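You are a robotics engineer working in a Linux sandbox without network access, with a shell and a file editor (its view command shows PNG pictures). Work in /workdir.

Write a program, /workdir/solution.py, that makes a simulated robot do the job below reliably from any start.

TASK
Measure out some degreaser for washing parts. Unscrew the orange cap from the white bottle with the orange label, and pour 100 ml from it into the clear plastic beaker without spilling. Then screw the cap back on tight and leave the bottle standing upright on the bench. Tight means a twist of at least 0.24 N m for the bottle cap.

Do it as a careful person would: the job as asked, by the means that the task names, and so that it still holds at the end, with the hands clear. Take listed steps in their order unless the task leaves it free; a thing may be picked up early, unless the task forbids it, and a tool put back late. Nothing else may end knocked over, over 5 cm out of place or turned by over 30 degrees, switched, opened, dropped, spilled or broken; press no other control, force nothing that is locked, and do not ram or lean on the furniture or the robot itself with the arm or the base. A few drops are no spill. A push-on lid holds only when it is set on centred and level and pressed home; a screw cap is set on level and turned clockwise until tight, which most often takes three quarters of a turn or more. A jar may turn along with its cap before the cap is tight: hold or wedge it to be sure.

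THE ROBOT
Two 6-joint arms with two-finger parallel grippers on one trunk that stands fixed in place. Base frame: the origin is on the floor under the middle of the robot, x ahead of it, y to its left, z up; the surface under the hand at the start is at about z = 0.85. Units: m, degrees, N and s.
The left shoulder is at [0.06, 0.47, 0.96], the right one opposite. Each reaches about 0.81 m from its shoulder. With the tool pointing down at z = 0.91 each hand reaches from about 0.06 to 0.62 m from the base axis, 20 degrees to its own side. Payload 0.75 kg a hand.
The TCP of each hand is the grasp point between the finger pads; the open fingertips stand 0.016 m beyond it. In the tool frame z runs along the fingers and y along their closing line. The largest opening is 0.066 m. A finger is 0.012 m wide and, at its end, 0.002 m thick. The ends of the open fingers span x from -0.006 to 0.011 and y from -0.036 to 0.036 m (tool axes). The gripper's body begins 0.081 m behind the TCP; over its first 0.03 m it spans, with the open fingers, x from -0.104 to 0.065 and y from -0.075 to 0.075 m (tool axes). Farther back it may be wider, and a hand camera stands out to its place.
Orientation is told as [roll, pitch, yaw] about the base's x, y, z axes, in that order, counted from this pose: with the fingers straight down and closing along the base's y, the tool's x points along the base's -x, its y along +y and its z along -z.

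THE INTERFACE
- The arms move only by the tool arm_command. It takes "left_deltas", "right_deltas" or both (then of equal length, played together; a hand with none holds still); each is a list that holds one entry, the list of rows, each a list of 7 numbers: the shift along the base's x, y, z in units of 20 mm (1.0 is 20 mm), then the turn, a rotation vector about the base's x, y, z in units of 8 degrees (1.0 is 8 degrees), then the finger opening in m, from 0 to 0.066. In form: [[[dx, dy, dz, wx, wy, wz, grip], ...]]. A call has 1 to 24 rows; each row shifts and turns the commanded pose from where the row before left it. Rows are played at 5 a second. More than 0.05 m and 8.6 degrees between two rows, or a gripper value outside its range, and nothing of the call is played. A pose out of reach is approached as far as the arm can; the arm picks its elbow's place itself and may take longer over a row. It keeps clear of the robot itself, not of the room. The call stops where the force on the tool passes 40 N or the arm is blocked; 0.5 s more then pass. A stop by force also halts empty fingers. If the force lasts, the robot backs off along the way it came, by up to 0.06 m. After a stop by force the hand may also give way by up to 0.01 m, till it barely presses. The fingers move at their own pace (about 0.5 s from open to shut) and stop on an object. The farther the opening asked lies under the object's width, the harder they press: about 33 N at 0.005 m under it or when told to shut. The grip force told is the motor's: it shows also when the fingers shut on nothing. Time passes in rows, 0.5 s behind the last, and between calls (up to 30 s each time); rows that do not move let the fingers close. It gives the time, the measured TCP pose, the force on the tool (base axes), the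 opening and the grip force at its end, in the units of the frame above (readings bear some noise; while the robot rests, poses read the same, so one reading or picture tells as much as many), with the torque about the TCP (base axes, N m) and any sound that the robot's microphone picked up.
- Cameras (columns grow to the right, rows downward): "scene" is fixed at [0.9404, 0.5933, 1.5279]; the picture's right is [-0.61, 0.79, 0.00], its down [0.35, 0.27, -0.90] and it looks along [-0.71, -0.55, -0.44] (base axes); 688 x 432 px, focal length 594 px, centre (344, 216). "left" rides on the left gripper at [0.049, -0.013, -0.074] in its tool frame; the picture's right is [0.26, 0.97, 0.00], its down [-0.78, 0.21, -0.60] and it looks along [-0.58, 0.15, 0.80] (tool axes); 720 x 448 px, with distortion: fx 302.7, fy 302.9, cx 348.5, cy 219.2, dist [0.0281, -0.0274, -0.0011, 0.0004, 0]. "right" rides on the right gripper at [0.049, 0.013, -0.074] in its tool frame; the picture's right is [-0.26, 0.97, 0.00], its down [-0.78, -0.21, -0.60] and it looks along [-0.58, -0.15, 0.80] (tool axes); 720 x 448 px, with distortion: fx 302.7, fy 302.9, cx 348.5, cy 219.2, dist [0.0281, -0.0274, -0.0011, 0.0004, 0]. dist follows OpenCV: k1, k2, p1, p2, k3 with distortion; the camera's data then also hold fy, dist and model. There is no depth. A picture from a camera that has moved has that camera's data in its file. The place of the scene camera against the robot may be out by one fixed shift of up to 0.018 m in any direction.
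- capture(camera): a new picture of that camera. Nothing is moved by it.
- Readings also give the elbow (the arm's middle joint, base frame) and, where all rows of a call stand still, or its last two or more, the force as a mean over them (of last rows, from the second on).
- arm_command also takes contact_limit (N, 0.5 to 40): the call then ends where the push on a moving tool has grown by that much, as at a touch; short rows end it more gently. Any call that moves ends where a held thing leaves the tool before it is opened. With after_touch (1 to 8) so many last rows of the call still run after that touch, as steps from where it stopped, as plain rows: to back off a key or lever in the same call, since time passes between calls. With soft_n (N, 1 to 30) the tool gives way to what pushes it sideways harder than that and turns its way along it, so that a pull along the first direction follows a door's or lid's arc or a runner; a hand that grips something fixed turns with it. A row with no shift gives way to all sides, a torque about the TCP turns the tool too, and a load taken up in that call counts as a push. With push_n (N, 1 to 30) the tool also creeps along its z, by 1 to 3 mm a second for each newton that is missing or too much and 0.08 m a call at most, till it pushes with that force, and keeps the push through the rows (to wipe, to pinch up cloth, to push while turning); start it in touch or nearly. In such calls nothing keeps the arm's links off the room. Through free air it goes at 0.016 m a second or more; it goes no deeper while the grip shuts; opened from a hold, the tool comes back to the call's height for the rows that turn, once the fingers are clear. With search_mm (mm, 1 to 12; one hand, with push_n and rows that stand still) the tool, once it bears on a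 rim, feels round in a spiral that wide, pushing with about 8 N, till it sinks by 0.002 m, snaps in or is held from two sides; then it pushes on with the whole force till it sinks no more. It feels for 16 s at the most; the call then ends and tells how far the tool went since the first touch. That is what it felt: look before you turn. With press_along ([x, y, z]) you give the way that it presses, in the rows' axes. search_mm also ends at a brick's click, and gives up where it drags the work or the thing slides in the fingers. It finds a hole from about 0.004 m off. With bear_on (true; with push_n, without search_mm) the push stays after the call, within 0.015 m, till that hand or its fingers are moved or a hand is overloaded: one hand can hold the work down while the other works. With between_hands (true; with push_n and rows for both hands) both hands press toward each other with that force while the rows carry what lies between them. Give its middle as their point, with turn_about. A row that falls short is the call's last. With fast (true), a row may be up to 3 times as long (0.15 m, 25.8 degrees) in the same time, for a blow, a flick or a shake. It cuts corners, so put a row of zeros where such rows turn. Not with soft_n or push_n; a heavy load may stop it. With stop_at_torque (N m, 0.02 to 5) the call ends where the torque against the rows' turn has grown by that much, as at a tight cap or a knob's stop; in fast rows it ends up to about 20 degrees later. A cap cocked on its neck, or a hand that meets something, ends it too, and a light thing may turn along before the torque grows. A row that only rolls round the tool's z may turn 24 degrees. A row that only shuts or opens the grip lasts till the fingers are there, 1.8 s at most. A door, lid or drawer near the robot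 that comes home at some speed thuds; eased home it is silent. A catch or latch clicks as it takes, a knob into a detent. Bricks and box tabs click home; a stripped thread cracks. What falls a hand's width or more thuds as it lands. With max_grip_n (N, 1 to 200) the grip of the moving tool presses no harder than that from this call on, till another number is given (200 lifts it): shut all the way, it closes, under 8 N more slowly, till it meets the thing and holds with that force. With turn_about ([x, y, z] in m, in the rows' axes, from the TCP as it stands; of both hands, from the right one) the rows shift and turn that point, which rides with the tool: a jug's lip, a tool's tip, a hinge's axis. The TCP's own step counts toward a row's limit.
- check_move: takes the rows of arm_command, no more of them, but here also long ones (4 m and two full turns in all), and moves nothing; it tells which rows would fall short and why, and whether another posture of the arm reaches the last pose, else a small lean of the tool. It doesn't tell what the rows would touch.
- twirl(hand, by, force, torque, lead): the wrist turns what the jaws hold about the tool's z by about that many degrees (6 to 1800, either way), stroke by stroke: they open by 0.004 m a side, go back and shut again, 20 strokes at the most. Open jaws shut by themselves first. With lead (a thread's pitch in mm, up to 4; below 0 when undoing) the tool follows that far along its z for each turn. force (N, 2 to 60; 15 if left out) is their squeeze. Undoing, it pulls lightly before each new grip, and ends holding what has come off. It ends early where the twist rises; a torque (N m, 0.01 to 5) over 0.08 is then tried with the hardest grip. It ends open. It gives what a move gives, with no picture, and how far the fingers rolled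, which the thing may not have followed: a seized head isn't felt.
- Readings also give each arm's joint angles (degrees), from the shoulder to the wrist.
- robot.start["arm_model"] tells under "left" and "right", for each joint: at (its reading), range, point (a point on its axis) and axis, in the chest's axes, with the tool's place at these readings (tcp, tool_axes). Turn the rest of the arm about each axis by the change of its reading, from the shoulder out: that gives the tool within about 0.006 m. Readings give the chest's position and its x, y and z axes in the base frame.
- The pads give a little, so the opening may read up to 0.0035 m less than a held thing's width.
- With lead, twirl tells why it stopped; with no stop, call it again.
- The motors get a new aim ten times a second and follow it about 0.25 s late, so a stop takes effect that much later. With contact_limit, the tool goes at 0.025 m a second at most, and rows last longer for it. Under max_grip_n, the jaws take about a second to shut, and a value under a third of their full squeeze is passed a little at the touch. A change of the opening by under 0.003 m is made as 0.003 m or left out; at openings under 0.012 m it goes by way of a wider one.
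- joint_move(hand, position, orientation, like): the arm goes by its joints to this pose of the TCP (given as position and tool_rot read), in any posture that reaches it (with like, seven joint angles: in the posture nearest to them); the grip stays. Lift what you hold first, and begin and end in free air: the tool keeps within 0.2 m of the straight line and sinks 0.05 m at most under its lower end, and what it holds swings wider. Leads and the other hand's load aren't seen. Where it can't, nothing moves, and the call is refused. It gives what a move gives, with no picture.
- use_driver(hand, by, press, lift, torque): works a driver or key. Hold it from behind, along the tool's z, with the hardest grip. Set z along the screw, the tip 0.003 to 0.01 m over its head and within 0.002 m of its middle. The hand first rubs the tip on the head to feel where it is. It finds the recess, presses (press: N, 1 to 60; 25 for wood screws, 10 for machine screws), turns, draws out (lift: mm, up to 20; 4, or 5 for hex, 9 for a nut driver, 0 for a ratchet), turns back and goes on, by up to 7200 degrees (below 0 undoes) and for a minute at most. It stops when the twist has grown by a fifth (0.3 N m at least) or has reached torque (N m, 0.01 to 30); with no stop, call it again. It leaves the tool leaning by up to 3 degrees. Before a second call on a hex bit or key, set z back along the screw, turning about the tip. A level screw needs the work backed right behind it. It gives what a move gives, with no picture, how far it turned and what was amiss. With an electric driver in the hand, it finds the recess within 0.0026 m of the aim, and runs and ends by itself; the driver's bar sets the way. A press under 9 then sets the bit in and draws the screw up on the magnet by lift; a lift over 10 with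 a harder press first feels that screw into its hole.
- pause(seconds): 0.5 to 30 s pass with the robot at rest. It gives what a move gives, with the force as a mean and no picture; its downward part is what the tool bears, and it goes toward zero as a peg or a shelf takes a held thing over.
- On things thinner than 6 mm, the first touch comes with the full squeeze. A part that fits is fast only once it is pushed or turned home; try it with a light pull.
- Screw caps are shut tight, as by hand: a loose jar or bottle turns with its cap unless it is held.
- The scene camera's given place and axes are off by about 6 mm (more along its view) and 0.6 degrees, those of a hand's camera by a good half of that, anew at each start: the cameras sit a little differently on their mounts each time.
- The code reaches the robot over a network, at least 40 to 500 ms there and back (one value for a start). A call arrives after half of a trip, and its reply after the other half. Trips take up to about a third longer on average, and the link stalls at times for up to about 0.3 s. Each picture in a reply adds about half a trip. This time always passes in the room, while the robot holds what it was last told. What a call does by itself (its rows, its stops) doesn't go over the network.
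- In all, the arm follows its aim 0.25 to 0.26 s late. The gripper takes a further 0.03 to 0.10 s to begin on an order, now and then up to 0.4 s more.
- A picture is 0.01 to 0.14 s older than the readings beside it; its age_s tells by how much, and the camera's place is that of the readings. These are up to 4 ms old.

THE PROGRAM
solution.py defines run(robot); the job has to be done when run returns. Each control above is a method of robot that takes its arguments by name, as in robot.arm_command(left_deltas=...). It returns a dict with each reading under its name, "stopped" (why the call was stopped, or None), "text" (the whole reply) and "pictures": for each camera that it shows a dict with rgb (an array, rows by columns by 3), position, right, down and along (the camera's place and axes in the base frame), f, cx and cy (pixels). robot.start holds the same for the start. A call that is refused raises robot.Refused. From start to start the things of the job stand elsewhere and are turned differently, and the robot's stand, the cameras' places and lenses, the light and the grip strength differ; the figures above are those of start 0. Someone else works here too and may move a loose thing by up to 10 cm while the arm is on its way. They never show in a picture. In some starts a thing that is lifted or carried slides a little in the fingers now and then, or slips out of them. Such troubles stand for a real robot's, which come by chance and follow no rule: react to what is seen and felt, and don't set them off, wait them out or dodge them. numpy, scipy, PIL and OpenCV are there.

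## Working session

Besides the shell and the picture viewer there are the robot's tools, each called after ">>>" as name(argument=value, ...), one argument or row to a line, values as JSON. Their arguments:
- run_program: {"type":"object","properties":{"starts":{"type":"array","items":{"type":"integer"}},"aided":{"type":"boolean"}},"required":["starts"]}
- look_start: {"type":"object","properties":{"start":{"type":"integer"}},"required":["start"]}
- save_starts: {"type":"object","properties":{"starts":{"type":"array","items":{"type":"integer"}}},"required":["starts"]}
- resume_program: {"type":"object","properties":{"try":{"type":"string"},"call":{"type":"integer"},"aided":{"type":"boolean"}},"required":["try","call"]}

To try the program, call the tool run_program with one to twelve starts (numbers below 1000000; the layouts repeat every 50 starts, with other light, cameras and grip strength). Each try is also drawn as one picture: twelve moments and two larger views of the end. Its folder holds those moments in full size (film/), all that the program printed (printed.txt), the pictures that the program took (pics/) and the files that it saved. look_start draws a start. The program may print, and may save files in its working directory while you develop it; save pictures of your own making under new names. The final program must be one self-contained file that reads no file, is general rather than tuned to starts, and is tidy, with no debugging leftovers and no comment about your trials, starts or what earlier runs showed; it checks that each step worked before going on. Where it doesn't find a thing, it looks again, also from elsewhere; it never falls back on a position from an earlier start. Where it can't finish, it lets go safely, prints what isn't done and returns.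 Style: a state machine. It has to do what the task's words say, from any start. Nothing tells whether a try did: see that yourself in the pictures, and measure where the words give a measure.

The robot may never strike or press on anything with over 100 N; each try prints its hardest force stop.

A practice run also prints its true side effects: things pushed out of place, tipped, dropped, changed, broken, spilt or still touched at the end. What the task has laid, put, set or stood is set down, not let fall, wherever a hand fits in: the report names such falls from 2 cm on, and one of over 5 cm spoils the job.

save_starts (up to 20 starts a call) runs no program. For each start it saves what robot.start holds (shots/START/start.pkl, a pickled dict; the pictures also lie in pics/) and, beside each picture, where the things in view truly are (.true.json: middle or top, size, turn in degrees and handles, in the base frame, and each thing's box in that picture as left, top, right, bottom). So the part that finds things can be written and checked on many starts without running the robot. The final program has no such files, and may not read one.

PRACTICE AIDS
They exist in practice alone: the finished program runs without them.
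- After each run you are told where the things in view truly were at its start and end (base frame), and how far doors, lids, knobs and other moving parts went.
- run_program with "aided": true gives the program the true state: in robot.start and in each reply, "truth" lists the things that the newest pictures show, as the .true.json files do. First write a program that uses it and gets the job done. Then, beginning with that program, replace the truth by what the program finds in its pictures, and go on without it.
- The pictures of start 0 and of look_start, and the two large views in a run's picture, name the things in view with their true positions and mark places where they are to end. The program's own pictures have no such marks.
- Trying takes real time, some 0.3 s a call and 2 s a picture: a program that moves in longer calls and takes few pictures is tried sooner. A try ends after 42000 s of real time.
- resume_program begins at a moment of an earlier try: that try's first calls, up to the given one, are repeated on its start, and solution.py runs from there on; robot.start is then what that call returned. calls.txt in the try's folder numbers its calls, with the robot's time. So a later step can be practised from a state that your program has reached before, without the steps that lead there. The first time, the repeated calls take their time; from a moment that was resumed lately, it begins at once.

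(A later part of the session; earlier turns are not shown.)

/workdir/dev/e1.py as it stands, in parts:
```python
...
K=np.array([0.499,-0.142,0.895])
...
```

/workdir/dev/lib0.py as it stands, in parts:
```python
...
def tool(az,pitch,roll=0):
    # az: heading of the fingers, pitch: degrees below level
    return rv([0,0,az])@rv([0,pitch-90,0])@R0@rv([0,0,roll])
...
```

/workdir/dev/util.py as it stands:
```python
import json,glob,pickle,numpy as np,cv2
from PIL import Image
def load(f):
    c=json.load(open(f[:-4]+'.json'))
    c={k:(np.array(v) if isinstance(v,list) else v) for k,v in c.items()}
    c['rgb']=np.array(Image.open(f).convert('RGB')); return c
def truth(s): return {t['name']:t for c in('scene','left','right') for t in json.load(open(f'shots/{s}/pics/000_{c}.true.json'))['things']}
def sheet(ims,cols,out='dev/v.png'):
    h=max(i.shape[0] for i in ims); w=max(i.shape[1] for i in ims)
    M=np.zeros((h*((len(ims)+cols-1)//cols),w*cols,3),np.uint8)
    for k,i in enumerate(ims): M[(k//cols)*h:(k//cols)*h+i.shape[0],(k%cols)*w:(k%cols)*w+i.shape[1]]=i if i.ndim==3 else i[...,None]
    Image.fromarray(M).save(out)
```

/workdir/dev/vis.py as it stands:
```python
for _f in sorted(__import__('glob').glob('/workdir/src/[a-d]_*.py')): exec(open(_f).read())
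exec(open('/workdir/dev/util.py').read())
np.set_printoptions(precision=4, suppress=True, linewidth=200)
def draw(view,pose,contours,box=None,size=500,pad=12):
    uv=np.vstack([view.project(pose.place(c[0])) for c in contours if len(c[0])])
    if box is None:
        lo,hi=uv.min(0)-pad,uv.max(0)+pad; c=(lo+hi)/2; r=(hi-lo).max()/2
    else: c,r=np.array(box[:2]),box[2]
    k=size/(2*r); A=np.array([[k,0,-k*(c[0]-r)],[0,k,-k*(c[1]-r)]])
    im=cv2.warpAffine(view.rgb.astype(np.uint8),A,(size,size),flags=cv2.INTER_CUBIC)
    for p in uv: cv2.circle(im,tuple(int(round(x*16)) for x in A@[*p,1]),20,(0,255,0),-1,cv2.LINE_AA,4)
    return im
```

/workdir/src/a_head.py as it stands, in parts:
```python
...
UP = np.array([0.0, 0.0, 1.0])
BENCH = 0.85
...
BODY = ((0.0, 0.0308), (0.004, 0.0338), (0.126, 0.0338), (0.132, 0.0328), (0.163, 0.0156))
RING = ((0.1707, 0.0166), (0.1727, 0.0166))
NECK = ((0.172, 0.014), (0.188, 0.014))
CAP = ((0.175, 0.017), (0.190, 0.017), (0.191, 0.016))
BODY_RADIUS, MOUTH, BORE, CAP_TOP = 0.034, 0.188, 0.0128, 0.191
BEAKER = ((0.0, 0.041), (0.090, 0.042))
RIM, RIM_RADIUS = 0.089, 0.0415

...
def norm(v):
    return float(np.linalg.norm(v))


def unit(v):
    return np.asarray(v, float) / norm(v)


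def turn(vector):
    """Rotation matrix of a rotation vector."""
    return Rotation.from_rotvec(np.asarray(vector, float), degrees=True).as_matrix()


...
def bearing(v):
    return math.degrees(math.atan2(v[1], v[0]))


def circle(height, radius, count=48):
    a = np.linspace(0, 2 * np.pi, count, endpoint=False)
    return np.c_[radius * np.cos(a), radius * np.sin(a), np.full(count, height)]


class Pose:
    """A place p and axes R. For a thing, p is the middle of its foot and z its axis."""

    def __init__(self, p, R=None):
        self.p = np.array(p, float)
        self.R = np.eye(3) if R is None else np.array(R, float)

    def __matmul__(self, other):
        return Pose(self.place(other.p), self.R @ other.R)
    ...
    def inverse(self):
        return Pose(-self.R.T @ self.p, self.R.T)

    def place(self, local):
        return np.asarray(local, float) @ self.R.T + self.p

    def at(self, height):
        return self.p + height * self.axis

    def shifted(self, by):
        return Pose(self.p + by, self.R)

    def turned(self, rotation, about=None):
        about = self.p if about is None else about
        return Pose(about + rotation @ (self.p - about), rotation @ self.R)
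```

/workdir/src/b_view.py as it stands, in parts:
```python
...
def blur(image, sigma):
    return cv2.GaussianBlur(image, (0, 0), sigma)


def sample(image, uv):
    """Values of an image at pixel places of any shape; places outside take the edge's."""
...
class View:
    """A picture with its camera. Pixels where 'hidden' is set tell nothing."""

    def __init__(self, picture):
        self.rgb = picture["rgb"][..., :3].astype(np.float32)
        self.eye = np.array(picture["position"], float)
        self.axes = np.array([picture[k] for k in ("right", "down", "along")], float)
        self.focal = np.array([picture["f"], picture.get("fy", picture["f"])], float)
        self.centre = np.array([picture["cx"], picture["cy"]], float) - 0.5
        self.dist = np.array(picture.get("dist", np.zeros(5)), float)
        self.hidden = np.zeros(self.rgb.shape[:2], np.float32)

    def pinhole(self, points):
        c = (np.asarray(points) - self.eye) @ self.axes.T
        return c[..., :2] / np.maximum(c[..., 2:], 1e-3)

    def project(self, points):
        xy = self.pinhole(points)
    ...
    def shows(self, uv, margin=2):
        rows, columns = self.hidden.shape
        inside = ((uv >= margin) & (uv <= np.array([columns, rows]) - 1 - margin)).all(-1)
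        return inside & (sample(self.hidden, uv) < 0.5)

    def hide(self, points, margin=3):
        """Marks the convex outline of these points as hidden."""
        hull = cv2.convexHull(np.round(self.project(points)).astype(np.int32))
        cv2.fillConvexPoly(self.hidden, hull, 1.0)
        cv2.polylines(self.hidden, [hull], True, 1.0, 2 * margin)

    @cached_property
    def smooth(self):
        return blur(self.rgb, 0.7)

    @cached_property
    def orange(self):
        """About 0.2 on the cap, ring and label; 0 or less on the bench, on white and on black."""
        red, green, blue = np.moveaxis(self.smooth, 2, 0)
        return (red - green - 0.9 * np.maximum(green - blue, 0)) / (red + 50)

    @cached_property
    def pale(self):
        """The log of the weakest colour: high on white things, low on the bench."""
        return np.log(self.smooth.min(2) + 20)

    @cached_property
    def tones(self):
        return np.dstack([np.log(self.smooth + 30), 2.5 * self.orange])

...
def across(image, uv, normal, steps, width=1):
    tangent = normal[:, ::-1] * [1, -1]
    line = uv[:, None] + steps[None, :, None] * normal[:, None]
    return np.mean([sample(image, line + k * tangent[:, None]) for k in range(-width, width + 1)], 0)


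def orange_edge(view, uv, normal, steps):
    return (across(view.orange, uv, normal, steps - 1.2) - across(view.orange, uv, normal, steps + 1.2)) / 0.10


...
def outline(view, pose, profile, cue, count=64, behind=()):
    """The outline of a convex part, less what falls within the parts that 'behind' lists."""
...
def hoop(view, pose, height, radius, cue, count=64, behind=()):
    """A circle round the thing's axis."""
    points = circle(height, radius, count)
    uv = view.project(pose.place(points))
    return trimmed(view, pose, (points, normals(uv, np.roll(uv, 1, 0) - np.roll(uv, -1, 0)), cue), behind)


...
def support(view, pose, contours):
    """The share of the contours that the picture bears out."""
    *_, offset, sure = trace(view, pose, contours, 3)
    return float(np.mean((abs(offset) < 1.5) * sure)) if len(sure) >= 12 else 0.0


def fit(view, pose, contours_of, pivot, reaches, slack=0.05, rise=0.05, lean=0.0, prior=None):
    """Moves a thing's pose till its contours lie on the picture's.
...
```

```bash
cd /workdir && python - <<'E'
exec(open('dev/vis.py').read())
for s in range(30):
    T=truth(s); st=pickle.load(open(f'shots/{s}/start.pkl','rb'))
    if 'degreaser bottle' not in T or 'wash beaker' not in T: print(s,list(T)); continue
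    B=np.array(T['degreaser bottle']['centre']); K=np.array(T['wash beaker']['centre'])
    o=[(n[:9],t.get('centre',t.get('top'))) for n,t in T.items() if n not in('degreaser bottle','bottle cap','wash beaker') and abs((t.get('centre') or [0,9])[1])<.5]
    d=K-B
    print(s,B[:2],K[:2],'rR %.2f az %.0f rL %.2f | K: d %.2f rel %.0f rL %.2f rR %.2f'%(norm(B[:2]-[.06,-.47]),bearing(B-[.06,-.47,0]),norm(B[:2]-[.06,.47]),norm(d[:2]),(bearing(d)-bearing(B-[.06,-.47,0]))%360-180,norm(K[:2]-[.06,.47]),norm(K[:2]-[.06,-.47])),o)
print(st['arm_model']['left'])
E
```

```text
0 [ 0.462 -0.044] [ 0.512 -0.183] rR 0.59 az 47 rL 0.65 | K: d 0.15 rel 63 rL 0.79 rR 0.54 [('lock ring', [0.6, -0.38, 0.9])]
1 [0.439 0.112] [ 0.409 -0.107] rR 0.69 az 57 rL 0.52 | K: d 0.22 rel 25 rL 0.67 rR 0.50 [('nail brus', [0.52, -0.42, 0.867]), ('lock ring', [0.55, -0.33, 0.9]), ('yellow ha', [0.549, 0.189, 0.865]), ('blue-ring', [0.559, 0.203, 0.868]), ('green har', [0.57, 0.201, 0.876]), ('yellow-ri', [0.557, 0.228, 0.864]), ('wiring ha', [0.545, 0.239, 0.857]), ('harness b', [0.583, 0.247, 0.858]), ('harness c', [0.59, 0.219, 0.859])]
2 [0.408 0.056] [ 0.473 -0.075] rR 0.63 az 57 rL 0.54 | K: d 0.15 rel 60 rL 0.68 rR 0.57 [('yellow ha', [0.599, 0.189, 0.865]), ('blue-ring', [0.609, 0.203, 0.868]), ('green har', [0.62, 0.201, 0.876]), ('yellow-ri', [0.607, 0.228, 0.864]), ('wiring ha', [0.595, 0.239, 0.857]), ('harness b', [0.633, 0.247, 0.858]), ('harness c', [0.64, 0.218, 0.859])]
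3 [0.497 0.041] [ 0.523 -0.265] rR 0.67 az 49 rL 0.61 | K: d 0.31 rel 45 rL 0.87 rR 0.51 []
4 [0.351 0.096] [ 0.319 -0.14 ] rR 0.64 az 63 rL 0.47 | K: d 0.24 rel 19 rL 0.66 rR 0.42 [('nail brus', [0.52, -0.47, 0.867]), ('lock ring', [0.55, -0.38, 0.9]), ('yellow ha', [0.549, 0.139, 0.865]), ('blue-ring', [0.559, 0.153, 0.868]), ('yellow-ri', [0.557, 0.178, 0.864]), ('green har', [0.57, 0.151, 0.876]), ('wiring ha', [0.545, 0.189, 0.857]), ('harness b', [0.589, 0.19, 0.859]), ('harness c', [0.59, 0.169, 0.859])]
5 [0.38  0.169] [0.361 0.015] rR 0.71 az 63 rL 0.44 | K: d 0.16 rel 20 rL 0.55 rR 0.57 [('nail brus', [0.57, -0.37, 0.867]), ('yellow ha', [0.599, 0.239, 0.865]), ('wiring ha', [0.595, 0.289, 0.857]), ('yellow-ri', [0.607, 0.278, 0.864]), ('blue-ring', [0.609, 0.253, 0.868]), ('green har', [0.62, 0.251, 0.876]), ('harness b', [0.633, 0.297, 0.858])]
6 [0.463 0.   ] [ 0.361 -0.236] rR 0.62 az 49 rL 0.62 | K: d 0.26 rel 17 rL 0.77 rR 0.38 [('lock ring', [0.55, -0.33, 0.9]), ('yellow ha', [0.549, 0.189, 0.865]), ('blue-ring', [0.559, 0.203, 0.868]), ('green har', [0.57, 0.201, 0.876]), ('yellow-ri', [0.557, 0.228, 0.864]), ('wiring ha', [0.545, 0.239, 0.857]), ('nail brus', [0.52, -0.42, 0.867]), ('harness b', [0.583, 0.247, 0.858]), ('harness m', [0.594, 0.188, 0.856]), ('right bra', [0.613, 0.106, 0.862]), ('harness c', [0.59, 0.219, 0.859])]
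7 [0.476 0.086] [ 0.541 -0.056] rR 0.69 az 53 rL 0.57 | K: d 0.16 rel 61 rL 0.71 rR 0.63 []
8 [ 0.487 -0.032] [ 0.399 -0.227] rR 0.61 az 46 rL 0.66 | K: d 0.21 rel 20 rL 0.78 rR 0.42 [('lock ring', [0.55, -0.38, 0.9])]
9 [0.425 0.138] [ 0.539 -0.21 ] rR 0.71 az 59 rL 0.49 | K: d 0.37 rel 49 rL 0.83 rR 0.55 [('nail brus', [0.62, -0.37, 0.867])]
10 [0.469 0.051] [ 0.487 -0.203] rR 0.66 az 52 rL 0.59 | K: d 0.25 rel 42 rL 0.80 rR 0.50 [('yellow ha', [0.599, 0.189, 0.865]), ('green har', [0.62, 0.201, 0.876])]
11 [0.469 0.12 ] [ 0.463 -0.146] rR 0.72 az 55 rL 0.54 | K: d 0.27 rel 33 rL 0.74 rR 0.52 [('yellow ha', [0.599, 0.189, 0.865]), ('blue-ring', [0.609, 0.203, 0.868]), ('wiring ha', [0.595, 0.239, 0.857]), ('yellow-ri', [0.607, 0.228, 0.864]), ('green har', [0.62, 0.201, 0.876]), ('harness b', [0.633, 0.247, 0.858])]
12 [0.367 0.067] [ 0.457 -0.153] rR 0.62 az 60 rL 0.51 | K: d 0.24 rel 52 rL 0.74 rR 0.51 [('lock ring', [0.55, -0.28, 0.9]), ('yellow ha', [0.549, 0.239, 0.865]), ('blue-ring', [0.559, 0.253, 0.868]), ('green har', [0.57, 0.251, 0.876]), ('yellow-ri', [0.557, 0.278, 0.864]), ('wiring ha', [0.545, 0.289, 0.857]), ('right bra', [0.613, 0.156, 0.862])]
13 [0.549 0.072] [ 0.447 -0.133] rR 0.73 az 48 rL 0.63 | K: d 0.23 rel 16 rL 0.72 rR 0.51 []
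14 [0.461 0.126] [ 0.499 -0.142] rR 0.72 az 56 rL 0.53 | K: d 0.27 rel 42 rL 0.75 rR 0.55 [('yellow ha', [0.599, 0.189, 0.865]), ('blue-ring', [0.609, 0.203, 0.868]), ('green har', [0.62, 0.201, 0.876]), ('yellow-ri', [0.607, 0.228, 0.864]), ('wiring ha', [0.595, 0.239, 0.857]), ('harness b', [0.633, 0.247, 0.858]), ('harness c', [0.64, 0.219, 0.859])]
15 [0.458 0.063] [ 0.537 -0.127] rR 0.67 az 53 rL 0.57 | K: d 0.21 rel 59 rL 0.76 rR 0.59 [('yellow ha', [0.599, 0.189, 0.865]), ('blue-ring', [0.609, 0.203, 0.868])]
16 [0.405 0.064] [ 0.334 -0.157] rR 0.64 az 57 rL 0.53 | K: d 0.23 rel 15 rL 0.68 rR 0.42 [('yellow ha', [0.599, 0.139, 0.865]), ('green har', [0.62, 0.151, 0.876]), ('yellow-ri', [0.607, 0.178, 0.864]), ('wiring ha', [0.595, 0.189, 0.857])]
17 [0.396 0.041] [ 0.408 -0.119] rR 0.61 az 57 rL 0.54 | K: d 0.16 rel 38 rL 0.68 rR 0.49 [('yellow ha', [0.599, 0.189, 0.865])]
18 [ 0.398 -0.019] [ 0.367 -0.28 ] rR 0.56 az 53 rL 0.59 | K: d 0.26 rel 30 rL 0.81 rR 0.36 [('lock ring', [0.55, -0.38, 0.9])]
19 [0.384 0.208] [ 0.347 -0.159] rR 0.75 az 64 rL 0.42 | K: d 0.37 rel 20 rL 0.69 rR 0.42 [('wiring ha', [0.545, 0.289, 0.857]), ('yellow-ri', [0.557, 0.278, 0.864]), ('blue-ring', [0.559, 0.253, 0.868]), ('green har', [0.57, 0.251, 0.876]), ('yellow ha', [0.549, 0.239, 0.865]), ('harness b', [0.589, 0.29, 0.859]), ('nail brus', [0.52, -0.37, 0.867]), ('harness c', [0.59, 0.269, 0.859])]
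20 [0.495 0.096] [ 0.424 -0.251] rR 0.71 az 52 rL 0.57 | K: d 0.35 rel 26 rL 0.81 rR 0.42 [('lock ring', [0.55, -0.33, 0.9])]
21 [0.39  0.014] [ 0.501 -0.259] rR 0.59 az 56 rL 0.56 | K: d 0.29 rel 56 rL 0.85 rR 0.49 [('yellow ha', [0.599, 0.189, 0.865])]
22 [0.526 0.085] [ 0.496 -0.203] rR 0.72 az 50 rL 0.60 | K: d 0.29 rel 34 rL 0.80 rR 0.51 []
23 [0.416 0.073] [ 0.435 -0.185] rR 0.65 az 57 rL 0.53 | K: d 0.26 rel 37 rL 0.75 rR 0.47 [('yellow ha', [0.549, 0.189, 0.865]), ('blue-ring', [0.559, 0.203, 0.868]), ('green har', [0.57, 0.201, 0.876]), ('yellow-ri', [0.557, 0.228, 0.864]), ('wiring ha', [0.545, 0.239, 0.857]), ('lock ring', [0.55, -0.33, 0.9]), ('harness b', [0.582, 0.244, 0.865])]
24 [0.415 0.135] [ 0.341 -0.096] rR 0.70 az 60 rL 0.49 | K: d 0.24 rel 13 rL 0.63 rR 0.47 [('yellow ha', [0.599, 0.189, 0.865]), ('wiring ha', [0.595, 0.239, 0.857]), ('blue-ring', [0.609, 0.203, 0.868]), ('yellow-ri', [0.607, 0.228, 0.864]), ('green har', [0.62, 0.201, 0.876]), ('harness b', [0.629, 0.249, 0.869])]
25 [0.456 0.132] [ 0.457 -0.162] rR 0.72 az 57 rL 0.52 | K: d 0.29 rel 34 rL 0.75 rR 0.50 [('yellow ha', [0.649, 0.189, 0.865])]
26 [0.442 0.093] [ 0.577 -0.163] rR 0.68 az 56 rL 0.54 | K: d 0.29 rel 62 rL 0.82 rR 0.60 []
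27 [0.441 0.167] [ 0.452 -0.043] rR 0.74 az 59 rL 0.49 | K: d 0.21 rel 34 rL 0.65 rR 0.58 [('nail brus', [0.57, -0.37, 0.867]), ('yellow ha', [0.599, 0.239, 0.865]), ('blue-ring', [0.609, 0.253, 0.868]), ('green har', [0.62, 0.251, 0.876]), ('yellow-ri', [0.607, 0.278, 0.864]), ('wiring ha', [0.595, 0.289, 0.857]), ('lock ring', [0.6, -0.28, 0.9]), ('harness b', [0.632, 0.294, 0.865])]
28 [0.495 0.157] [ 0.419 -0.214] rR 0.76 az 55 rL 0.54 | K: d 0.38 rel 23 rL 0.77 rR 0.44 [('nail brus', [0.62, -0.42, 0.867])]
29 [0.436 0.18 ] [ 0.441 -0.032] rR 0.75 az 60 rL 0.47 | K: d 0.21 rel 31 rL 0.63 rR 0.58 [('nail brus', [0.62, -0.37, 0.867])]
{'at': [49.15, 1.66, 0.01, 71.15, 0.02, 107.76, 49.07], 'range': [[-175.0, 175.0], [-104.0, 70.0], [0.0, 0.0], [2.0, 178.0], [-175.0, 175.0], [-105.0, 126.0], [-175.0, 175.0]], 'point': [[0.06, 0.47, -0.048], [0.06, 0.47, 0.0], [0.06, 0.47, 0.0], [0.1046, 0.4184, 0.2982], [0.2296, 0.2739, 0.3573], [0.2921, 0.2016, 0.3868], [0.2913, 0.2024, 0.2821]], 'axis': [[0.0, 0.0, -1.0], [0.7565, 0.654, 0.0], [0.0, 0.0, 0.0], [0.7565, 0.654, 0.0], [-0.6248, 0.7227, -0.2955], [0.7565, 0.654, -0.0004], [0.0068, -0.0073, 1.0]], 'slides': [False, False, False, False, False, False, False], 'tcp': [0.2908, 0.2031, 0.1871], 'tool_axes': [[-1.0, 0.0008, 0.006], [0.0009, 1.0, 0.0073], [-0.006, 0.0073, -1.0]]}
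```

```bash
cd /workdir && cat > dev/t.py <<'E'
exec(open('dev/vis.py').read())
MOUNT={'left':([0.049,-0.013,-0.074],[[0.26,0.97,0],[-0.78,0.21,-0.60],[-0.58,0.15,0.80]]),'right':([0.049,0.013,-0.074],[[-0.26,0.97,0],[-0.78,-0.21,-0.60],[-0.58,-0.15,0.80]])}
st=pickle.load(open('shots/14/start.pkl','rb'))
M={}
for h in ('left','right'):
    T=Pose(st[h+'_position'],Rotation.from_euler('xyz',st[h+'_tool_rot'],degrees=True).as_matrix()@np.diag([-1.,1,-1]))
    v=View(st['pictures'][h]); M[h]=T.inverse@Pose(v.eye,v.axes.T); print(h,M[h].p,M[h].R.T)
ims=[]
for f,h,w in (('runs/005_start14/pics/004_right.png','right',.066),('runs/008_start14/pics/066_left.png','left',.066),('runs/013_start14/pics/118_left.png','left',.031),('runs/009_start14/pics/091_left.png','left',.031)):
    v=View(load(f)); T=Pose(v.eye,v.axes.T)@M[h].inverse
    for s in (1,-1):
        pts=[(x,s*(w/2+y),z) for z,xs,ys in ((.016,(-.006,.006),(0,.003)),(-.030,(-.016,.016),(0,.024)),(-.062,(-.024,.024),(0,.045))) for x in xs for y in ys]
        v.hide(T.place(pts),1)
    im=v.rgb.astype(np.uint8).copy(); c,_=cv2.findContours(v.hidden.astype(np.uint8),cv2.RETR_LIST,cv2.CHAIN_APPROX_NONE); cv2.drawContours(im,c,-1,(0,255,0),1); ims.append(im)
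sheet(ims,2)
E
python dev/t.py
```

```text
left [ 0.0486 -0.0129 -0.0746] [[ 0.2543  0.967  -0.    ]
 [-0.7764  0.2041 -0.5963]
 [-0.5767  0.1517  0.8028]]
right [ 0.0481  0.0139 -0.0733] [[-0.258   0.9662 -0.0007]
 [-0.7758 -0.2076 -0.5957]
 [-0.5757 -0.1532  0.8031]]
```

View /workdir/dev/v.png

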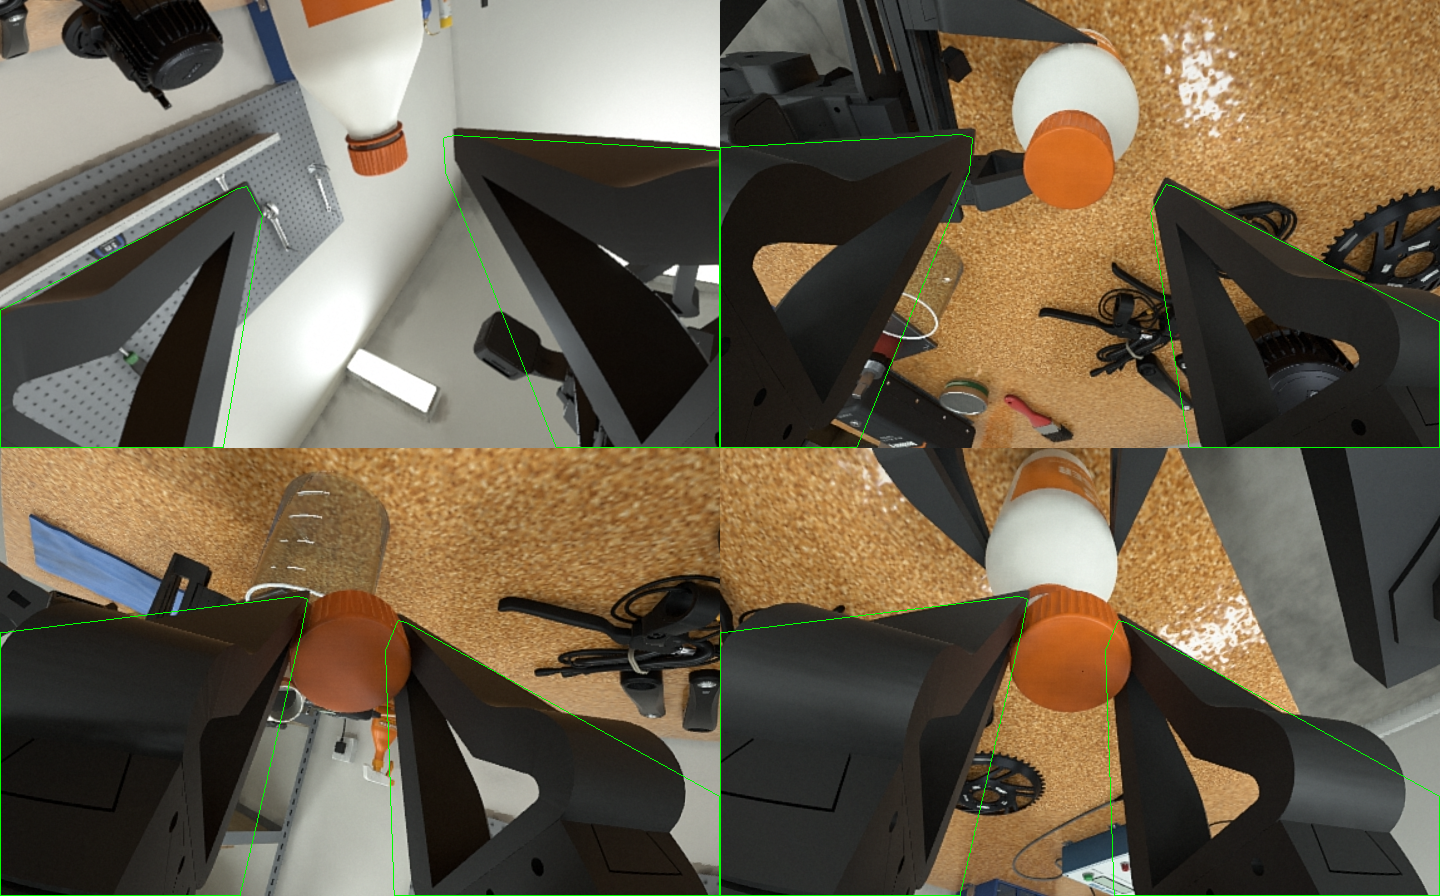

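```bash
cd /workdir && cat >> src/b_view.py <<'E'


def best_of(view, contours, trials, count=1):
    """The trial poses at which the picture bears the contours out best, give or take two pixels."""
    places, axes = np.array([t.p for t in trials]), np.array([t.R for t in trials])
    score = np.zeros(len(trials))
    for points, normal, cue in contours:
        if len(points):
            uv = view.project(np.einsum("nij,mj->nmi", axes, points) + places[:, None]).reshape(-1, 2)
            response = cue(view, uv, np.tile(normal, (len(trials), 1)), np.array([-1.5, 0, 1.5])).max(1)
            score += (np.clip(response, 0, 1) * view.shows(uv)).reshape(len(trials), -1).mean(1)
    return [trials[k] for k in np.argsort(-score)[:count]]


def leaned(pose, pivot, most, step):
    """The pose, leaned every way about the point at height 'pivot'."""
    steps = np.arange(-most, most + 0.01, step)
    return [pose.turned(turn(pose.R @ [a, b, 0]), pose.at(pivot))
            for a in steps for b in steps if math.hypot(a, b) <= most + step / 2]


def slid(view, pose, pivot, most):
    """The pose, shifted every way across the line of sight, in steps of a few pixels."""
    sight = pose.at(pivot) - view.eye
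    side = unit(np.cross(sight, view.axes[1]))
    down = unit(np.cross(sight, side))
    steps = np.arange(-most, most + 1e-6, max(2.5 * norm(sight) / view.focal[0], most / 20))
    return [pose.shifted(a * side + b * down) for a in steps for b in steps]
E
cat > src/c_find.py <<'E'


# ---------------------------------------------------------------- finding the things

def body(view, pose, top):
    points, normal, cue = outline(view, pose, BODY, any_edge, 140, [top])
    keep = points[:, 2] < BODY[-1][0] - 0.002
    return points[keep], normal[keep], cue


def from_below(view, pose):
    return (view.eye - pose.at(BODY[-1][0])) @ pose.axis < 0


def closed_bottle(view, pose):
    top = RING[:1] + CAP
    return [outline(view, pose, top, orange_edge, 56, [BODY] if from_below(view, pose) else []),
            body(view, pose, top)]


def open_bottle(view, pose):
    if from_below(view, pose):
        return [outline(view, pose, RING, orange_edge, 48, [BODY, NECK]), body(view, pose, RING + NECK[1:])]
    return [outline(view, pose, RING, orange_edge, 48, [NECK]), body(view, pose, RING + NECK[1:]),
            hoop(view, pose, MOUTH, BORE, dark_inside, 32)]


def loose_cap(view, pose):
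    return [outline(view, pose, CAP, orange_edge, 72)]


def beaker(view, pose):
    return [hoop(view, pose, RIM, RIM_RADIUS, white_line, 72), outline(view, pose, BEAKER, any_edge, 96, [BEAKER_TOP])]


def orange_spots(view):
    """Places of what could be the cap, judged by colour and size."""
    mask = cv2.morphologyEx((view.orange > 0.085).astype(np.uint8), cv2.MORPH_OPEN, np.ones((3, 3)))
    spots = []
    for edge in cv2.findContours(mask, cv2.RETR_EXTERNAL, cv2.CHAIN_APPROX_NONE)[0]:
        if cv2.contourArea(edge) > 60:
            rays = view.rays(edge[:, 0].astype(float))
            middle = unit(rays.max(0) + rays.min(0))
            spread = np.linalg.norm(np.cross(rays, middle), axis=1).max()
            spots.append(view.eye + middle * 0.0195 / spread)
    return spots


def find_bottle(view):
    """The pose of the capped bottle standing in view, or None."""
    best, found = 0.0, None
    for spot in orange_spots(view):
        distance = norm(spot - view.eye)
        if abs(spot[2] - BENCH - CAP_MIDDLE) > 0.03 + 0.15 * distance or not in_work_area(spot):
            continue
        prior = Pose([spot[0], spot[1], BENCH])
        pose = Pose(spot - CAP_MIDDLE * UP)
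        pose = fit(view, pose, lambda p: closed_bottle(view, p)[:1], CAP_MIDDLE, (7, 4, 2), 0.3, view.doubt * distance, prior=prior)
        if support(view, pose, closed_bottle(view, pose)[:1]) < 0.35:
            continue
        if view.on_hand:
            pose = best_of(view, closed_bottle(view, pose)[1:], leaned(pose, CAP_MIDDLE, 12, 1.5))[0]
        pose = fit(view, pose, lambda p: closed_bottle(view, p), CAP_MIDDLE, (4, 3, 2), 0.3, view.doubt * distance,
                   8 if view.on_hand else 0.5, prior)
        cap, white = (support(view, pose, [c]) for c in closed_bottle(view, pose))
        if cap > 0.5 and white > 0.4 and cap + white > best:
            best, found = cap + white, pose
    return found


def in_work_area(point):
    return 0.18 < point[0] < 0.72 and -0.45 < point[1] < 0.40


def find_beaker(view, near=None):
    """The pose of the beaker, by its white rim; None if it isn't in view."""
    ridges = np.clip((blur(view.pale, 0.8) - blur(view.pale, 2.5)) / 0.15, -0.5, 1) * (1 - view.hidden)
    ridges = blur(ridges, 0.8)
    spans = ((0.2, 0.7), (-0.42, 0.25)) if near is None else [(c - 0.13, c + 0.13) for c in near[:2]]
    heights = np.arange(-0.03, 0.031, 0.01) if view.on_hand else [0.0]
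    grid = np.stack(np.meshgrid(*(np.arange(a, b, 0.003) for a, b in spans), BENCH + np.array(heights)), -1).reshape(-1, 3)
    grid = grid[view.shows(view.project(grid + RIM * UP), 0)]
    if not len(grid):
        return None
    score = 0
    for point in circle(RIM, RIM_RADIUS, 28):
        score = score + sample(ridges, view.project(grid + point))
    best, found = 0.0, None
    for _ in range(5):
        pose = prior = Pose(grid[score.argmax()])
        score[np.linalg.norm(grid - pose.p, axis=1) < 0.02] = -np.inf
        rise = view.doubt * norm(pose.p - view.eye)
        pose = fit(view, pose, lambda p: beaker(view, p)[:1], RIM, (5, 3, 2), 0.05, rise, 4 if view.on_hand else 0.5, prior)
        rim = beaker(view, pose)[:1]
        inner, outer = ([hoop(view, pose, RIM, RIM_RADIUS * k, white_line, 72)] for k in (0.8, 1.2))
        merit = support(view, pose, rim) - 0.5 * (support(view, pose, inner) + support(view, pose, outer))
        if len(rim[0][0]) >= 30 and merit > best:
            best, found = merit, pose
    view.merit=best
    return found if best > 0.35 else None
E
python - <<'E'
s=open('/workdir/src/a_head.py').read()
s=s.replace("BODY_RADIUS, MOUTH, BORE, CAP_TOP = 0.034, 0.188, 0.0128, 0.191","BODY_RADIUS, MOUTH, BORE, CAP_MIDDLE, CAP_TOP = 0.034, 0.188, 0.0128, 0.183, 0.191")
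s=s.replace("RIM, RIM_RADIUS = 0.089, 0.0415","BEAKER_TOP = ((0.088, 0.045), (0.090, 0.045))\nRIM, RIM_RADIUS = 0.089, 0.0415")
s=s.replace("NECK = ((0.172, 0.014)","NECK = ((0.1727, 0.014)")
open('/workdir/src/a_head.py','w').write(s)
s=open('/workdir/src/b_view.py').read()
s=s.replace('''        self.hidden = np.zeros(self.rgb.shape[:2], np.float32)
''','''        self.hidden = np.zeros(self.rgb.shape[:2], np.float32)
        self.on_hand = tool is not None
        self.doubt = 0.06 if self.on_hand else 0.008
        if self.on_hand:
            for side in (1, -1):
                self.hide(tool.place(finger(side, width)), 7)
''').replace("def __init__(self, picture):","def __init__(self, picture, tool=None, width=0.0):")
open('/workdir/src/b_view.py','w').write(s)
s=open('/workdir/src/a_head.py').read()
s=s.replace('''class Pose:''','''def finger(side, width):
    """The corners of a finger in the tool's frame."""
    sections = ((0.016, 0.006, 0.003), (-0.030, 0.016, 0.024), (-0.062, 0.024, 0.045))
    return np.array([(x, side * (width / 2 + y), z) for z, half, thick in sections for x in (-half, half) for y in (0, thick)])


class Pose:''')
open('/workdir/src/a_head.py','w').write(s)
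E
cat >> dev/vis.py <<'E'
R0=np.diag([-1.,1,-1])
MOUNT={h:Pose([.0486,s*.0133,-.074],np.array([[-s*.256,.9667,0],[-.7762,-s*.2055,-.596],[-.5763,-s*.1526,.803]]).T) for h,s in (('left',-1),('right',1))}
def vw(f,w=.066):
    c=load(f); h=f[:-4].split('_')[-1]
    if h=='scene': return View(c)
    return View(c,Pose(c['position'],np.array([c['right'],c['down'],c['along']]).T)@MOUNT[h].inverse,w)
E
cat > dev/t.py <<'E'
exec(open('dev/vis.py').read())
import time
for s in range(30):
    T=truth(s); out=f'{s:2d}'
    for c in ('scene','left','right'):
        v=vw(f'shots/{s}/pics/000_{c}.png'); t=time.time()
        b=find_bottle(v); t1=time.time(); k=find_beaker(v)
        e=lambda p,n,h:'       -      ' if p is None else '%4.0f %4.0f %4.0f'%tuple((p.at(h)-[*T[n]['centre'][:2],BENCH+h])*1000)
        out+=' | %s ; %s %.2f'%(e(b,'degreaser bottle',.183),e(k,'wash beaker',.09),getattr(v,'merit',0))
    print(out,'%.1f %.1f'%(t1-t,time.time()-t1))
E
python dev/t.py
```

```text
 0 |   12    6   18 ;   10    4   17 0.99 |        -       ;        -       0.08 |        -       ;   16   -7   17 0.95 0.2 0.4
 1 |    7   -8   -1 ;    9   -9    3 0.93 |   -2   -1    8 ;        -       0.27 |        -       ;  -16  -15  -25 0.84 0.0 0.3
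 2 |        -       ;    1    7   17 0.93 |        -       ;  107  295  -32 0.37 |        -       ;    8   -3    6 0.92 0.2 0.5
 3 |        -       ;    4   17   16 0.91 |        -       ;        -       0.00 |        -       ;   -5   -7    5 0.97 0.3 0.4
 4 |   -7    3   11 ;   -7    4   11 0.97 |   -3   10   -0 ;  219  328  -38 0.43 |        -       ;  407 -246  -39 0.54 0.2 0.3
 5 |        -       ;    3    3   25 0.98 |        -       ;   -5    6   -1 0.92 |        -       ;        -       0.15 0.0 0.3
 6 |    3   12    5 ;    4   13   15 0.90 |        -       ;  308  293  -19 0.36 |        -       ;    9   -7    4 0.82 0.2 0.4
 7 |    5   -5   17 ;    3   -2   16 0.93 |  -11   -7   10 ;   71  235  -22 0.35 |        -       ;    1   12   18 1.00 0.1 0.5
 8 |   -1   -2    7 ;    3   -0   12 0.94 |        -       ;        -       0.17 |  -83 -277   21 ;    8  -16    7 0.85 0.2 0.4
 9 |   -1   13   12 ;    2    1   19 1.00 |   -7    3   -3 ;        -       0.30 |        -       ;        -       0.29 0.0 0.3
10 |   -3    4    7 ;   -1   10    9 0.99 |  -23  -12   -2 ;        -       0.16 |        -       ;   -9    7   -3 0.96 0.2 0.5
11 |   -4   16   13 ;   -5   15   14 0.91 |   -1   -6    1 ;        -       0.24 |        -       ;   -1  -29    5 0.90 0.1 0.5
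12 |   -9    4    5 ;   -8    1   13 0.91 |   -4    0   10 ;        -       0.34 |        -       ;   -3   12   -2 0.98 0.2 0.5
13 |   10   -1   10 ;   10   -2   15 0.78 |   -9    6    8 ;        -       0.08 |        -       ;   12    6   11 0.95 0.2 0.4
14 |        -       ;   19   -5   20 0.89 |    6    1    3 ;        -       0.26 |        -       ;    2   -9   13 0.96 0.2 0.4
15 |    1   -3   14 ;    0   -4   11 0.55 |   -9   -6    9 ;        -       0.28 |        -       ;  -13    6   -8 0.97 0.2 0.5
16 |   -9   -1    6 ;  -11   -2    7 0.62 |   -5   13   -6 ;   -6   14   -2 0.90 |        -       ;   -9    8    4 0.89 0.3 0.5
17 |   10   10   12 ;   11   10   13 0.85 |        -       ;        -       0.33 |  -81  -63   15 ;   -1    8   14 0.94 0.2 0.4
18 |    2   -9    4 ;    3   -7    8 1.00 |        -       ;        -       0.13 |        -       ;    6   -0    8 0.87 0.4 0.4
19 |   -1   -8   10 ;    0   -7    6 1.00 |   -7  -14   17 ;        -       0.12 |        -       ;   -6   -5   -9 0.90 0.0 0.2
20 |   -6   -0    3 ;    2  -10   -9 0.94 |        -       ;        -       0.00 |        -       ;    7   15    6 0.93 0.2 0.4
21 |   -2   -2   14 ;    4  -17   12 0.69 |    3    6   -4 ;        -       0.32 |  -70  -66   -9 ;   19   -8    4 0.97 0.2 0.4
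22 |    5    3    1 ;    9   10    8 1.00 |        -       ;        -       0.00 |        -       ;    2   15   -4 0.98 0.3 0.4
23 |  -18    2    9 ;  -14   -1   15 0.92 |   -4   15    8 ;        -       0.21 |        -       ;   -8   26   -5 0.95 0.3 0.5
24 |    2   -4    3 ;    3   -3    4 0.63 |    2   10    2 ;  362  341   22 0.38 |        -       ;    1    1    5 0.87 0.1 0.5
25 |    3    5    5 ;    5   -1   15 0.85 |   -1    3   12 ;        -       0.28 |  128 -408  -73 ;   11    1   16 0.94 0.1 0.5
26 |    2    8    0 ;    3    4    8 0.94 |   -3   13    6 ;        -       0.20 |        -       ;   -3   14   16 0.99 0.1 0.5
27 |   11    4   13 ;   14    3   16 0.92 |   -5    1   -5 ;        -       0.13 |        -       ;        -       0.10 0.0 0.3
28 |   -4    3   -1 ;   -0    7    2 1.00 |        -       ;        -       0.00 |        -       ;  -11   -6   -4 0.92 0.0 0.2
29 |   -3    5   11 ;   -4    4   13 0.99 |    1    4    9 ;        -       0.25 |        -       ;        -       0.19 0.0 0.2
```

```bash
cd /workdir && cat > dev/t.py <<'E'
exec(open('dev/vis.py').read())
ims=[]
for s in (8,17,21,25):
    v=vw(f'shots/{s}/pics/000_right.png'); b=find_bottle(v); print([support(v,b,[c]) for c in closed_bottle(v,b)],[len(c[0]) for c in closed_bottle(v,b)]); ims.append(draw(v,b,closed_bottle(v,b),size=400,pad=40))
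for s in (2,3,5,14):
    v=vw(f'shots/{s}/pics/000_scene.png'); p=Pose([*truth(s)['degreaser bottle']['centre'][:2],BENCH]); ims.append(draw(v,p,closed_bottle(v,p),size=400,pad=30))
    print(s,p.at(.183),[np.round(x,3) for x in orange_spots(v) if norm(x-p.at(.183))<.3])
    q=best_of(v,closed_bottle(v,p),slid(v,p,.183,.03))[0]; q=fit(v,q,lambda p:closed_bottle(v,p),.183,(3,2)); print([support(v,q,[c]) for c in closed_bottle(v,q)])
sheet(ims,4)
E
python dev/t.py
```

```text
[0.5351308185296754, 0.47544950033937183] [24, 84]
[0.5752333149313926, 0.44272050330008583] [20, 87]
[0.9858548811503819, 0.5311021035625821] [14, 105]
[0.74, 0.43333506175587255] [50, 124]
2 [0.408 0.056 1.033] [array([0.562, 0.099, 1.115]), array([0.454, 0.079, 1.094])]
[0.6964285714285714, 0.879758602719966]
3 [0.497 0.041 1.033] [array([ 0.596, -0.034,  1.107])]
[0.9597441032528877, 0.8459875046714278]
5 [0.38  0.169 1.033] [array([0.431, 0.103, 1.099])]
[0.5178571428571429, 0.9283817570040546]
14 [0.461 0.126 1.033] [array([0.521, 0.112, 1.08 ])]
[0.5892857142857143, 0.9454509067919946]
```

View /workdir/dev/v.png

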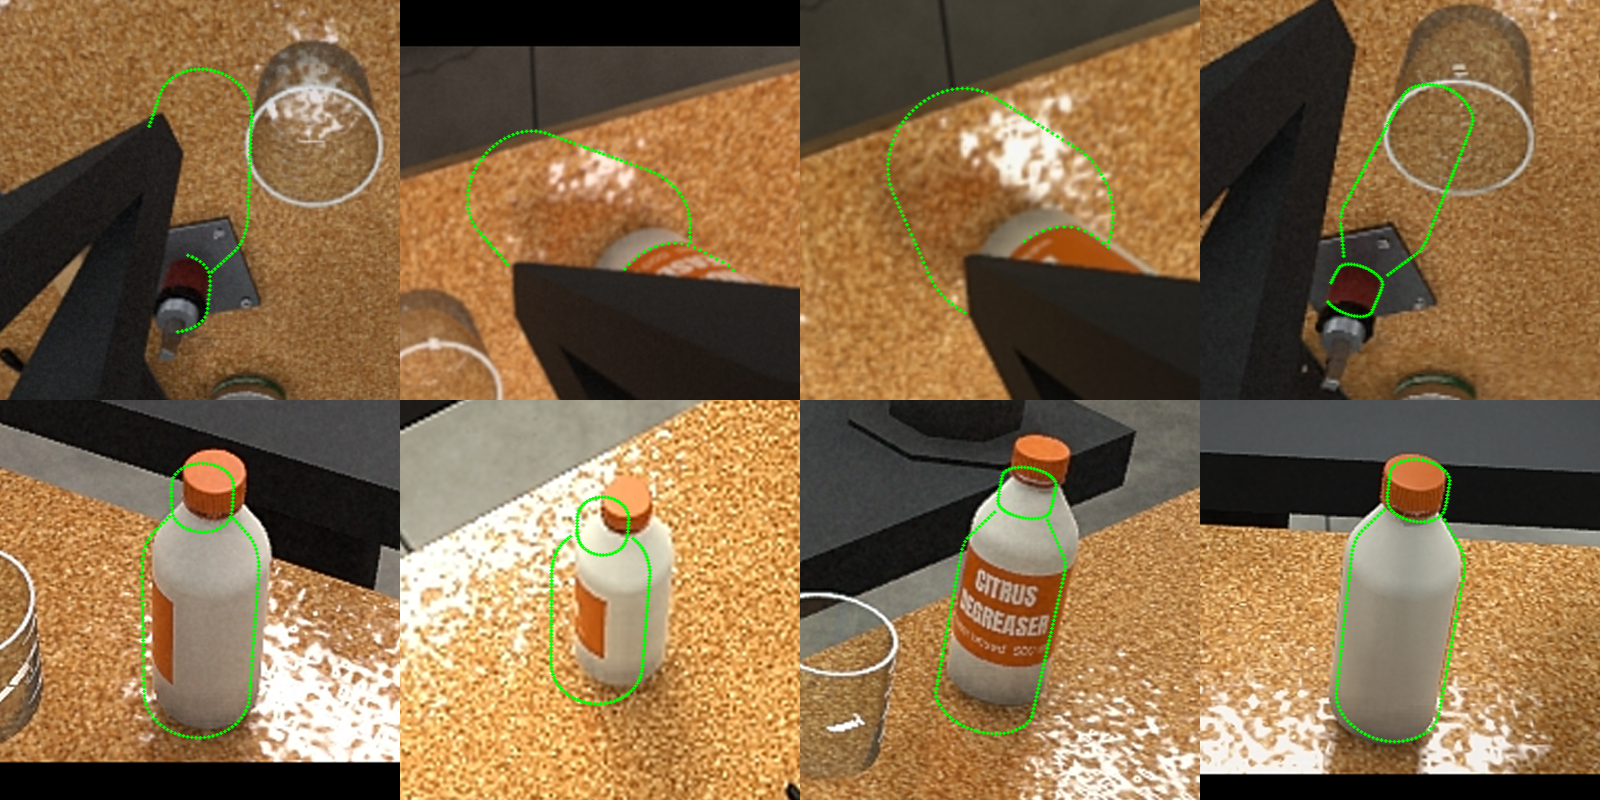

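```bash
cd /workdir && python - <<'E'
s=open('src/b_view.py').read()
a=s.index('    @cached_property\n    def orange'); b=s.index('    @cached_property\n    def pale')
s=s[:a]+'''    @cached_property
    def redness(self):
        """High on the cap, ring and label; nil or less on the bench, on white and on black."""
        red, green, blue = np.moveaxis(self.smooth, 2, 0)
        return red - green - 0.9 * np.maximum(green - blue, 0)

    @cached_property
    def orange(self):
        return self.redness / (self.smooth[..., 0] + 50)

'''+s[b:]
s=s.replace('''    return (across(view.orange, uv, normal, steps - 1.2) - across(view.orange, uv, normal, steps + 1.2)) / 0.10
''','''    light = sample(view.smooth, uv - 2 * normal)[:, :1] + 50
    return (across(view.redness, uv, normal, steps - 1.2) - across(view.redness, uv, normal, steps + 1.2)) / (0.1 * light)
''')
s=s.replace("0.06 if self.on_hand else 0.008","0.06 if self.on_hand else 0.01")
open('src/b_view.py','w').write(s)
s=open('src/c_find.py').read()
a=s.index('def find_bottle'); b=s.index('def in_work_area')
s=s[:a]+'''def whiteness(view, pose):
    """The share of the bottle's shoulder, on the camera's side, that looks white."""
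    points = pose.place(np.vstack([circle(0.140, 0.028, 24), circle(0.148, 0.024, 24)]))
    outward = points - pose.at(0.144)
    uv = view.project(points[outward @ (view.eye - pose.at(0.144)) > 0])
    colours = sample(view.smooth, uv[view.shows(uv)]) if view.shows(uv).sum() > 5 else np.zeros((1, 3))
    return float(np.mean((colours.min(1) > 0.62 * colours.max(1)) & (colours.max(1) > 60)))


def find_bottle(view):
    """The pose of the capped bottle standing in view, or None."""
    best, found = 0.0, None
    for spot in orange_spots(view):
        distance, rise = norm(spot - view.eye), BENCH + CAP_MIDDLE - spot[2]
        if abs(rise) > 0.03 + 0.15 * distance:
            continue
        if not view.on_hand:
            spot = spot + (spot - view.eye) * rise / (spot - view.eye)[2]
        if not in_work_area(spot):
            continue
        prior = Pose([spot[0], spot[1], BENCH])
        pose = fit(view, Pose(spot - CAP_MIDDLE * UP), lambda p: closed_bottle(view, p)[:1], CAP_MIDDLE,
                   (7, 4, 2), 0.3, view.doubt * distance, prior=prior)
        if support(view, pose, closed_bottle(view, pose)[:1]) < 0.3:
            continue
        if view.on_hand:
            pose = best_of(view, closed_bottle(view, pose)[1:], leaned(pose, CAP_MIDDLE, 12, 1.5))[0]
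        pose = fit(view, pose, lambda p: closed_bottle(view, p), CAP_MIDDLE,
                   (4, 3, 2), 0.3, view.doubt * distance, 8 if view.on_hand else 0.5, prior)
        contours = closed_bottle(view, pose)
        cap, white = (support(view, pose, [c]) for c in contours)
        view.merit=(round(cap,2),round(white,2),round(whiteness(view,pose),2),len(contours[0][0]))
        if len(contours[0][0]) >= 28 and min(cap, white) > 0.4 and whiteness(view, pose) > 0.6 and cap + white > best:
            best, found = cap + white, pose
    return found


'''+s[b:]
s=s.replace("return found if best > 0.35 else None","return found if best > (0.6 if view.on_hand else 0.4) else None")
open('src/c_find.py','w').write(s)
E
cat > dev/t.py <<'E'
exec(open('dev/vis.py').read())
import time
for s in range(30):
    T=truth(s); out=f'{s:2d}'
    for c in ('scene','left','right'):
        v=vw(f'shots/{s}/pics/000_{c}.png'); t=time.time()
        b=find_bottle(v)
        e=lambda p,n,h:'       -      ' if p is None else '%4.0f %4.0f %4.0f'%tuple((p.at(h)-[*T[n]['centre'][:2],BENCH+h])*1000)
        out+=' | %s %-22s'%(e(b,'degreaser bottle',.183),getattr(v,'merit',''))
    print(out)
E
python dev/t.py; python dev/calb.py | tail -9
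```

```text
 0 |   13    6   18 (0.96, 0.97, 1.0, 56)  |        -                              |        -       (0.7, 0.3, 0.75, 56)  
 1 |    7   -8   -1 (1.0, 0.87, 1.0, 56)   |   -1   -1    6 (1.0, 0.64, 0.96, 56)  |        -                             
 2 |    1    7   15 (1.0, 0.88, 1.0, 56)   |        -       (0.44, 0.52, 0.04, 33) |        -       (0.57, 0.4, 0.41, 32) 
 3 |        -       (0.45, 0.29, 0.29, 56) |        -                              |   52 -338  -70 (0.48, 0.5, 0.62, 56) 
 4 |   -7    3   10 (0.87, 0.88, 1.0, 56)  |   -4   10   -0 (0.8, 0.89, 1.0, 32)   |   87 -502  -18 (0.47, 0.55, 0.67, 31)
 5 |    2    5   24 (0.82, 0.93, 1.0, 56)  |        -                              |        -                             
 6 |    5   12    6 (1.0, 0.62, 1.0, 56)   |        -                              |        -       (0.52, 0.35, 1.0, 56) 
 7 |    5   -5   17 (1.0, 0.73, 1.0, 56)   |   -7   -8    7 (0.95, 1.0, 1.0, 56)   |        -       (0.71, 0.27, 0.75, 56)
 8 |   -0   -2    7 (1.0, 0.79, 1.0, 56)   |        -                              |        -       (0.52, 0.49, 0.36, 25)
 9 |   -1   15   10 (1.0, 0.9, 1.0, 56)    |   -8    3   -2 (0.35, 0.43, 0.08, 56) |        -                             
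10 |   -2    6    8 (0.49, 0.37, 0.33, 56) |  -21  -13   -4 (1.0, 1.0, 1.0, 31)    |        -       (0.72, 0.35, 0.71, 56)
11 |   -4   16   12 (1.0, 0.88, 1.0, 56)   |        -       (0.42, 0.54, 0.41, 12) |        -       (0.26, 0.3, 0.0, 56)  
12 |   -9    4    5 (1.0, 0.88, 1.0, 56)   |   -4    0   10 (0.96, 0.96, 1.0, 56)  |  116 -295  -94 (0.97, 0.95, 1.0, 13) 
13 |   10   -1   10 (1.0, 0.83, 1.0, 56)   |   -6    6    6 (0.46, 0.41, 0.0, 56)  |        -       (0.73, 0.19, 0.38, 56)
14 |   17   -6   16 (1.0, 0.96, 1.0, 56)   |    6    1    3 (0.35, 0.47, 0.1, 56)  |        -       (0.59, 0.37, 0.33, 22)
15 |    1   -4   13 (1.0, 0.93, 1.0, 56)   |   -4   -7    3 (0.39, 0.4, 0.04, 56)  |        -       (0.62, 0.38, 0.71, 56)
16 |   -8   -1    6 (0.64, 0.37, 0.54, 56) |   -5   13   -6 (1.0, 0.7, 1.0, 56)    |        -       (0.75, 0.42, 0.0, 14) 
17 |   11   10   12 (1.0, 0.91, 1.0, 56)   |        -       (0.44, 0.46, 0.0, 28)  |        -       (0.59, 0.44, 0.0, 21) 
18 |    2   -8    4 (0.71, 0.32, 0.62, 56) |        -                              |        -       (0.48, 0.49, 0.17, 41)
19 |   -1   -8   10 (0.8, 0.33, 0.58, 56)  |   -7  -14   17 (0.97, 0.88, 1.0, 56)  |        -                             
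20 |   -5   -2    1 (0.79, 0.18, 0.17, 56) |        -                              |  -23 -349  -61 (0.48, 0.49, 0.65, 56)
21 |   -2   -2   14 (0.3, 0.33, 0.17, 56)  |    2    6   -4 (1.0, 0.99, 1.0, 31)   |        -       (0.98, 0.52, 0.29, 14)
22 |    5    4    1 (1.0, 0.7, 1.0, 56)    |        -                              |        -       (0.78, 0.41, 0.46, 56)
23 |  -17    1   10 (1.0, 0.94, 1.0, 56)   |    2   13    1 (0.99, 0.73, 1.0, 56)  |        -       (0.43, 0.3, 0.64, 28) 
24 |    3   -4    2 (1.0, 0.93, 1.0, 56)   |        -       (0.85, 0.85, 0.83, 20) |        -       (0.6, 0.29, 0.05, 35) 
25 |    3    5    5 (1.0, 0.81, 1.0, 56)   |    0    3   10 (0.99, 0.93, 1.0, 43)  |        -       (0.68, 0.35, 0.29, 50)
26 |    2    9   -1 (1.0, 0.85, 1.0, 56)   |   -4   13    6 (0.27, 0.6, 0.12, 56)  |        -       (0.61, 0.26, 0.62, 56)
27 |   12    2   14 (1.0, 0.88, 1.0, 56)   |   -4    2   -6 (0.47, 0.58, 0.04, 56) |        -                             
28 |   -4    3   -2 (1.0, 0.9, 1.0, 56)    |        -                              |        -                             
29 |   -4    6   10 (1.0, 0.91, 1.0, 56)   |    1    4    9 (0.98, 0.84, 1.0, 56)  |        -                             
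[ 33.817  132.0078  15.6566 163.0408  16.8017 170.7195]
[ 33.8046 132.0553  15.7127 163.0581  16.8001 170.7154]
[0.4534 0.1313 1.0276] [0.0159 0.03   0.9994] [0.93, 0.81]
[0.4543 0.1311 1.0277] [0.0057 0.0132 0.9999] [1.0, 0.85]
[0.4545 0.1307 1.0277] [-0.0028  0.0117  0.9999] [0.97, 0.87]
[0.4548 0.1308 1.0279] [-0.0008  0.0115  0.9999] [0.98, 0.86]
[0.3931 0.1399 1.0281] [-0.0423 -0.0424  0.9982] [0.98, 0.85]
[0.3922 0.139  1.028 ] [-0.0432 -0.0425  0.9982] [0.99, 0.87]
[0.3908 0.1314 1.0298] [-0.0795 -0.1163  0.99  ] [0.92, 0.85]
```

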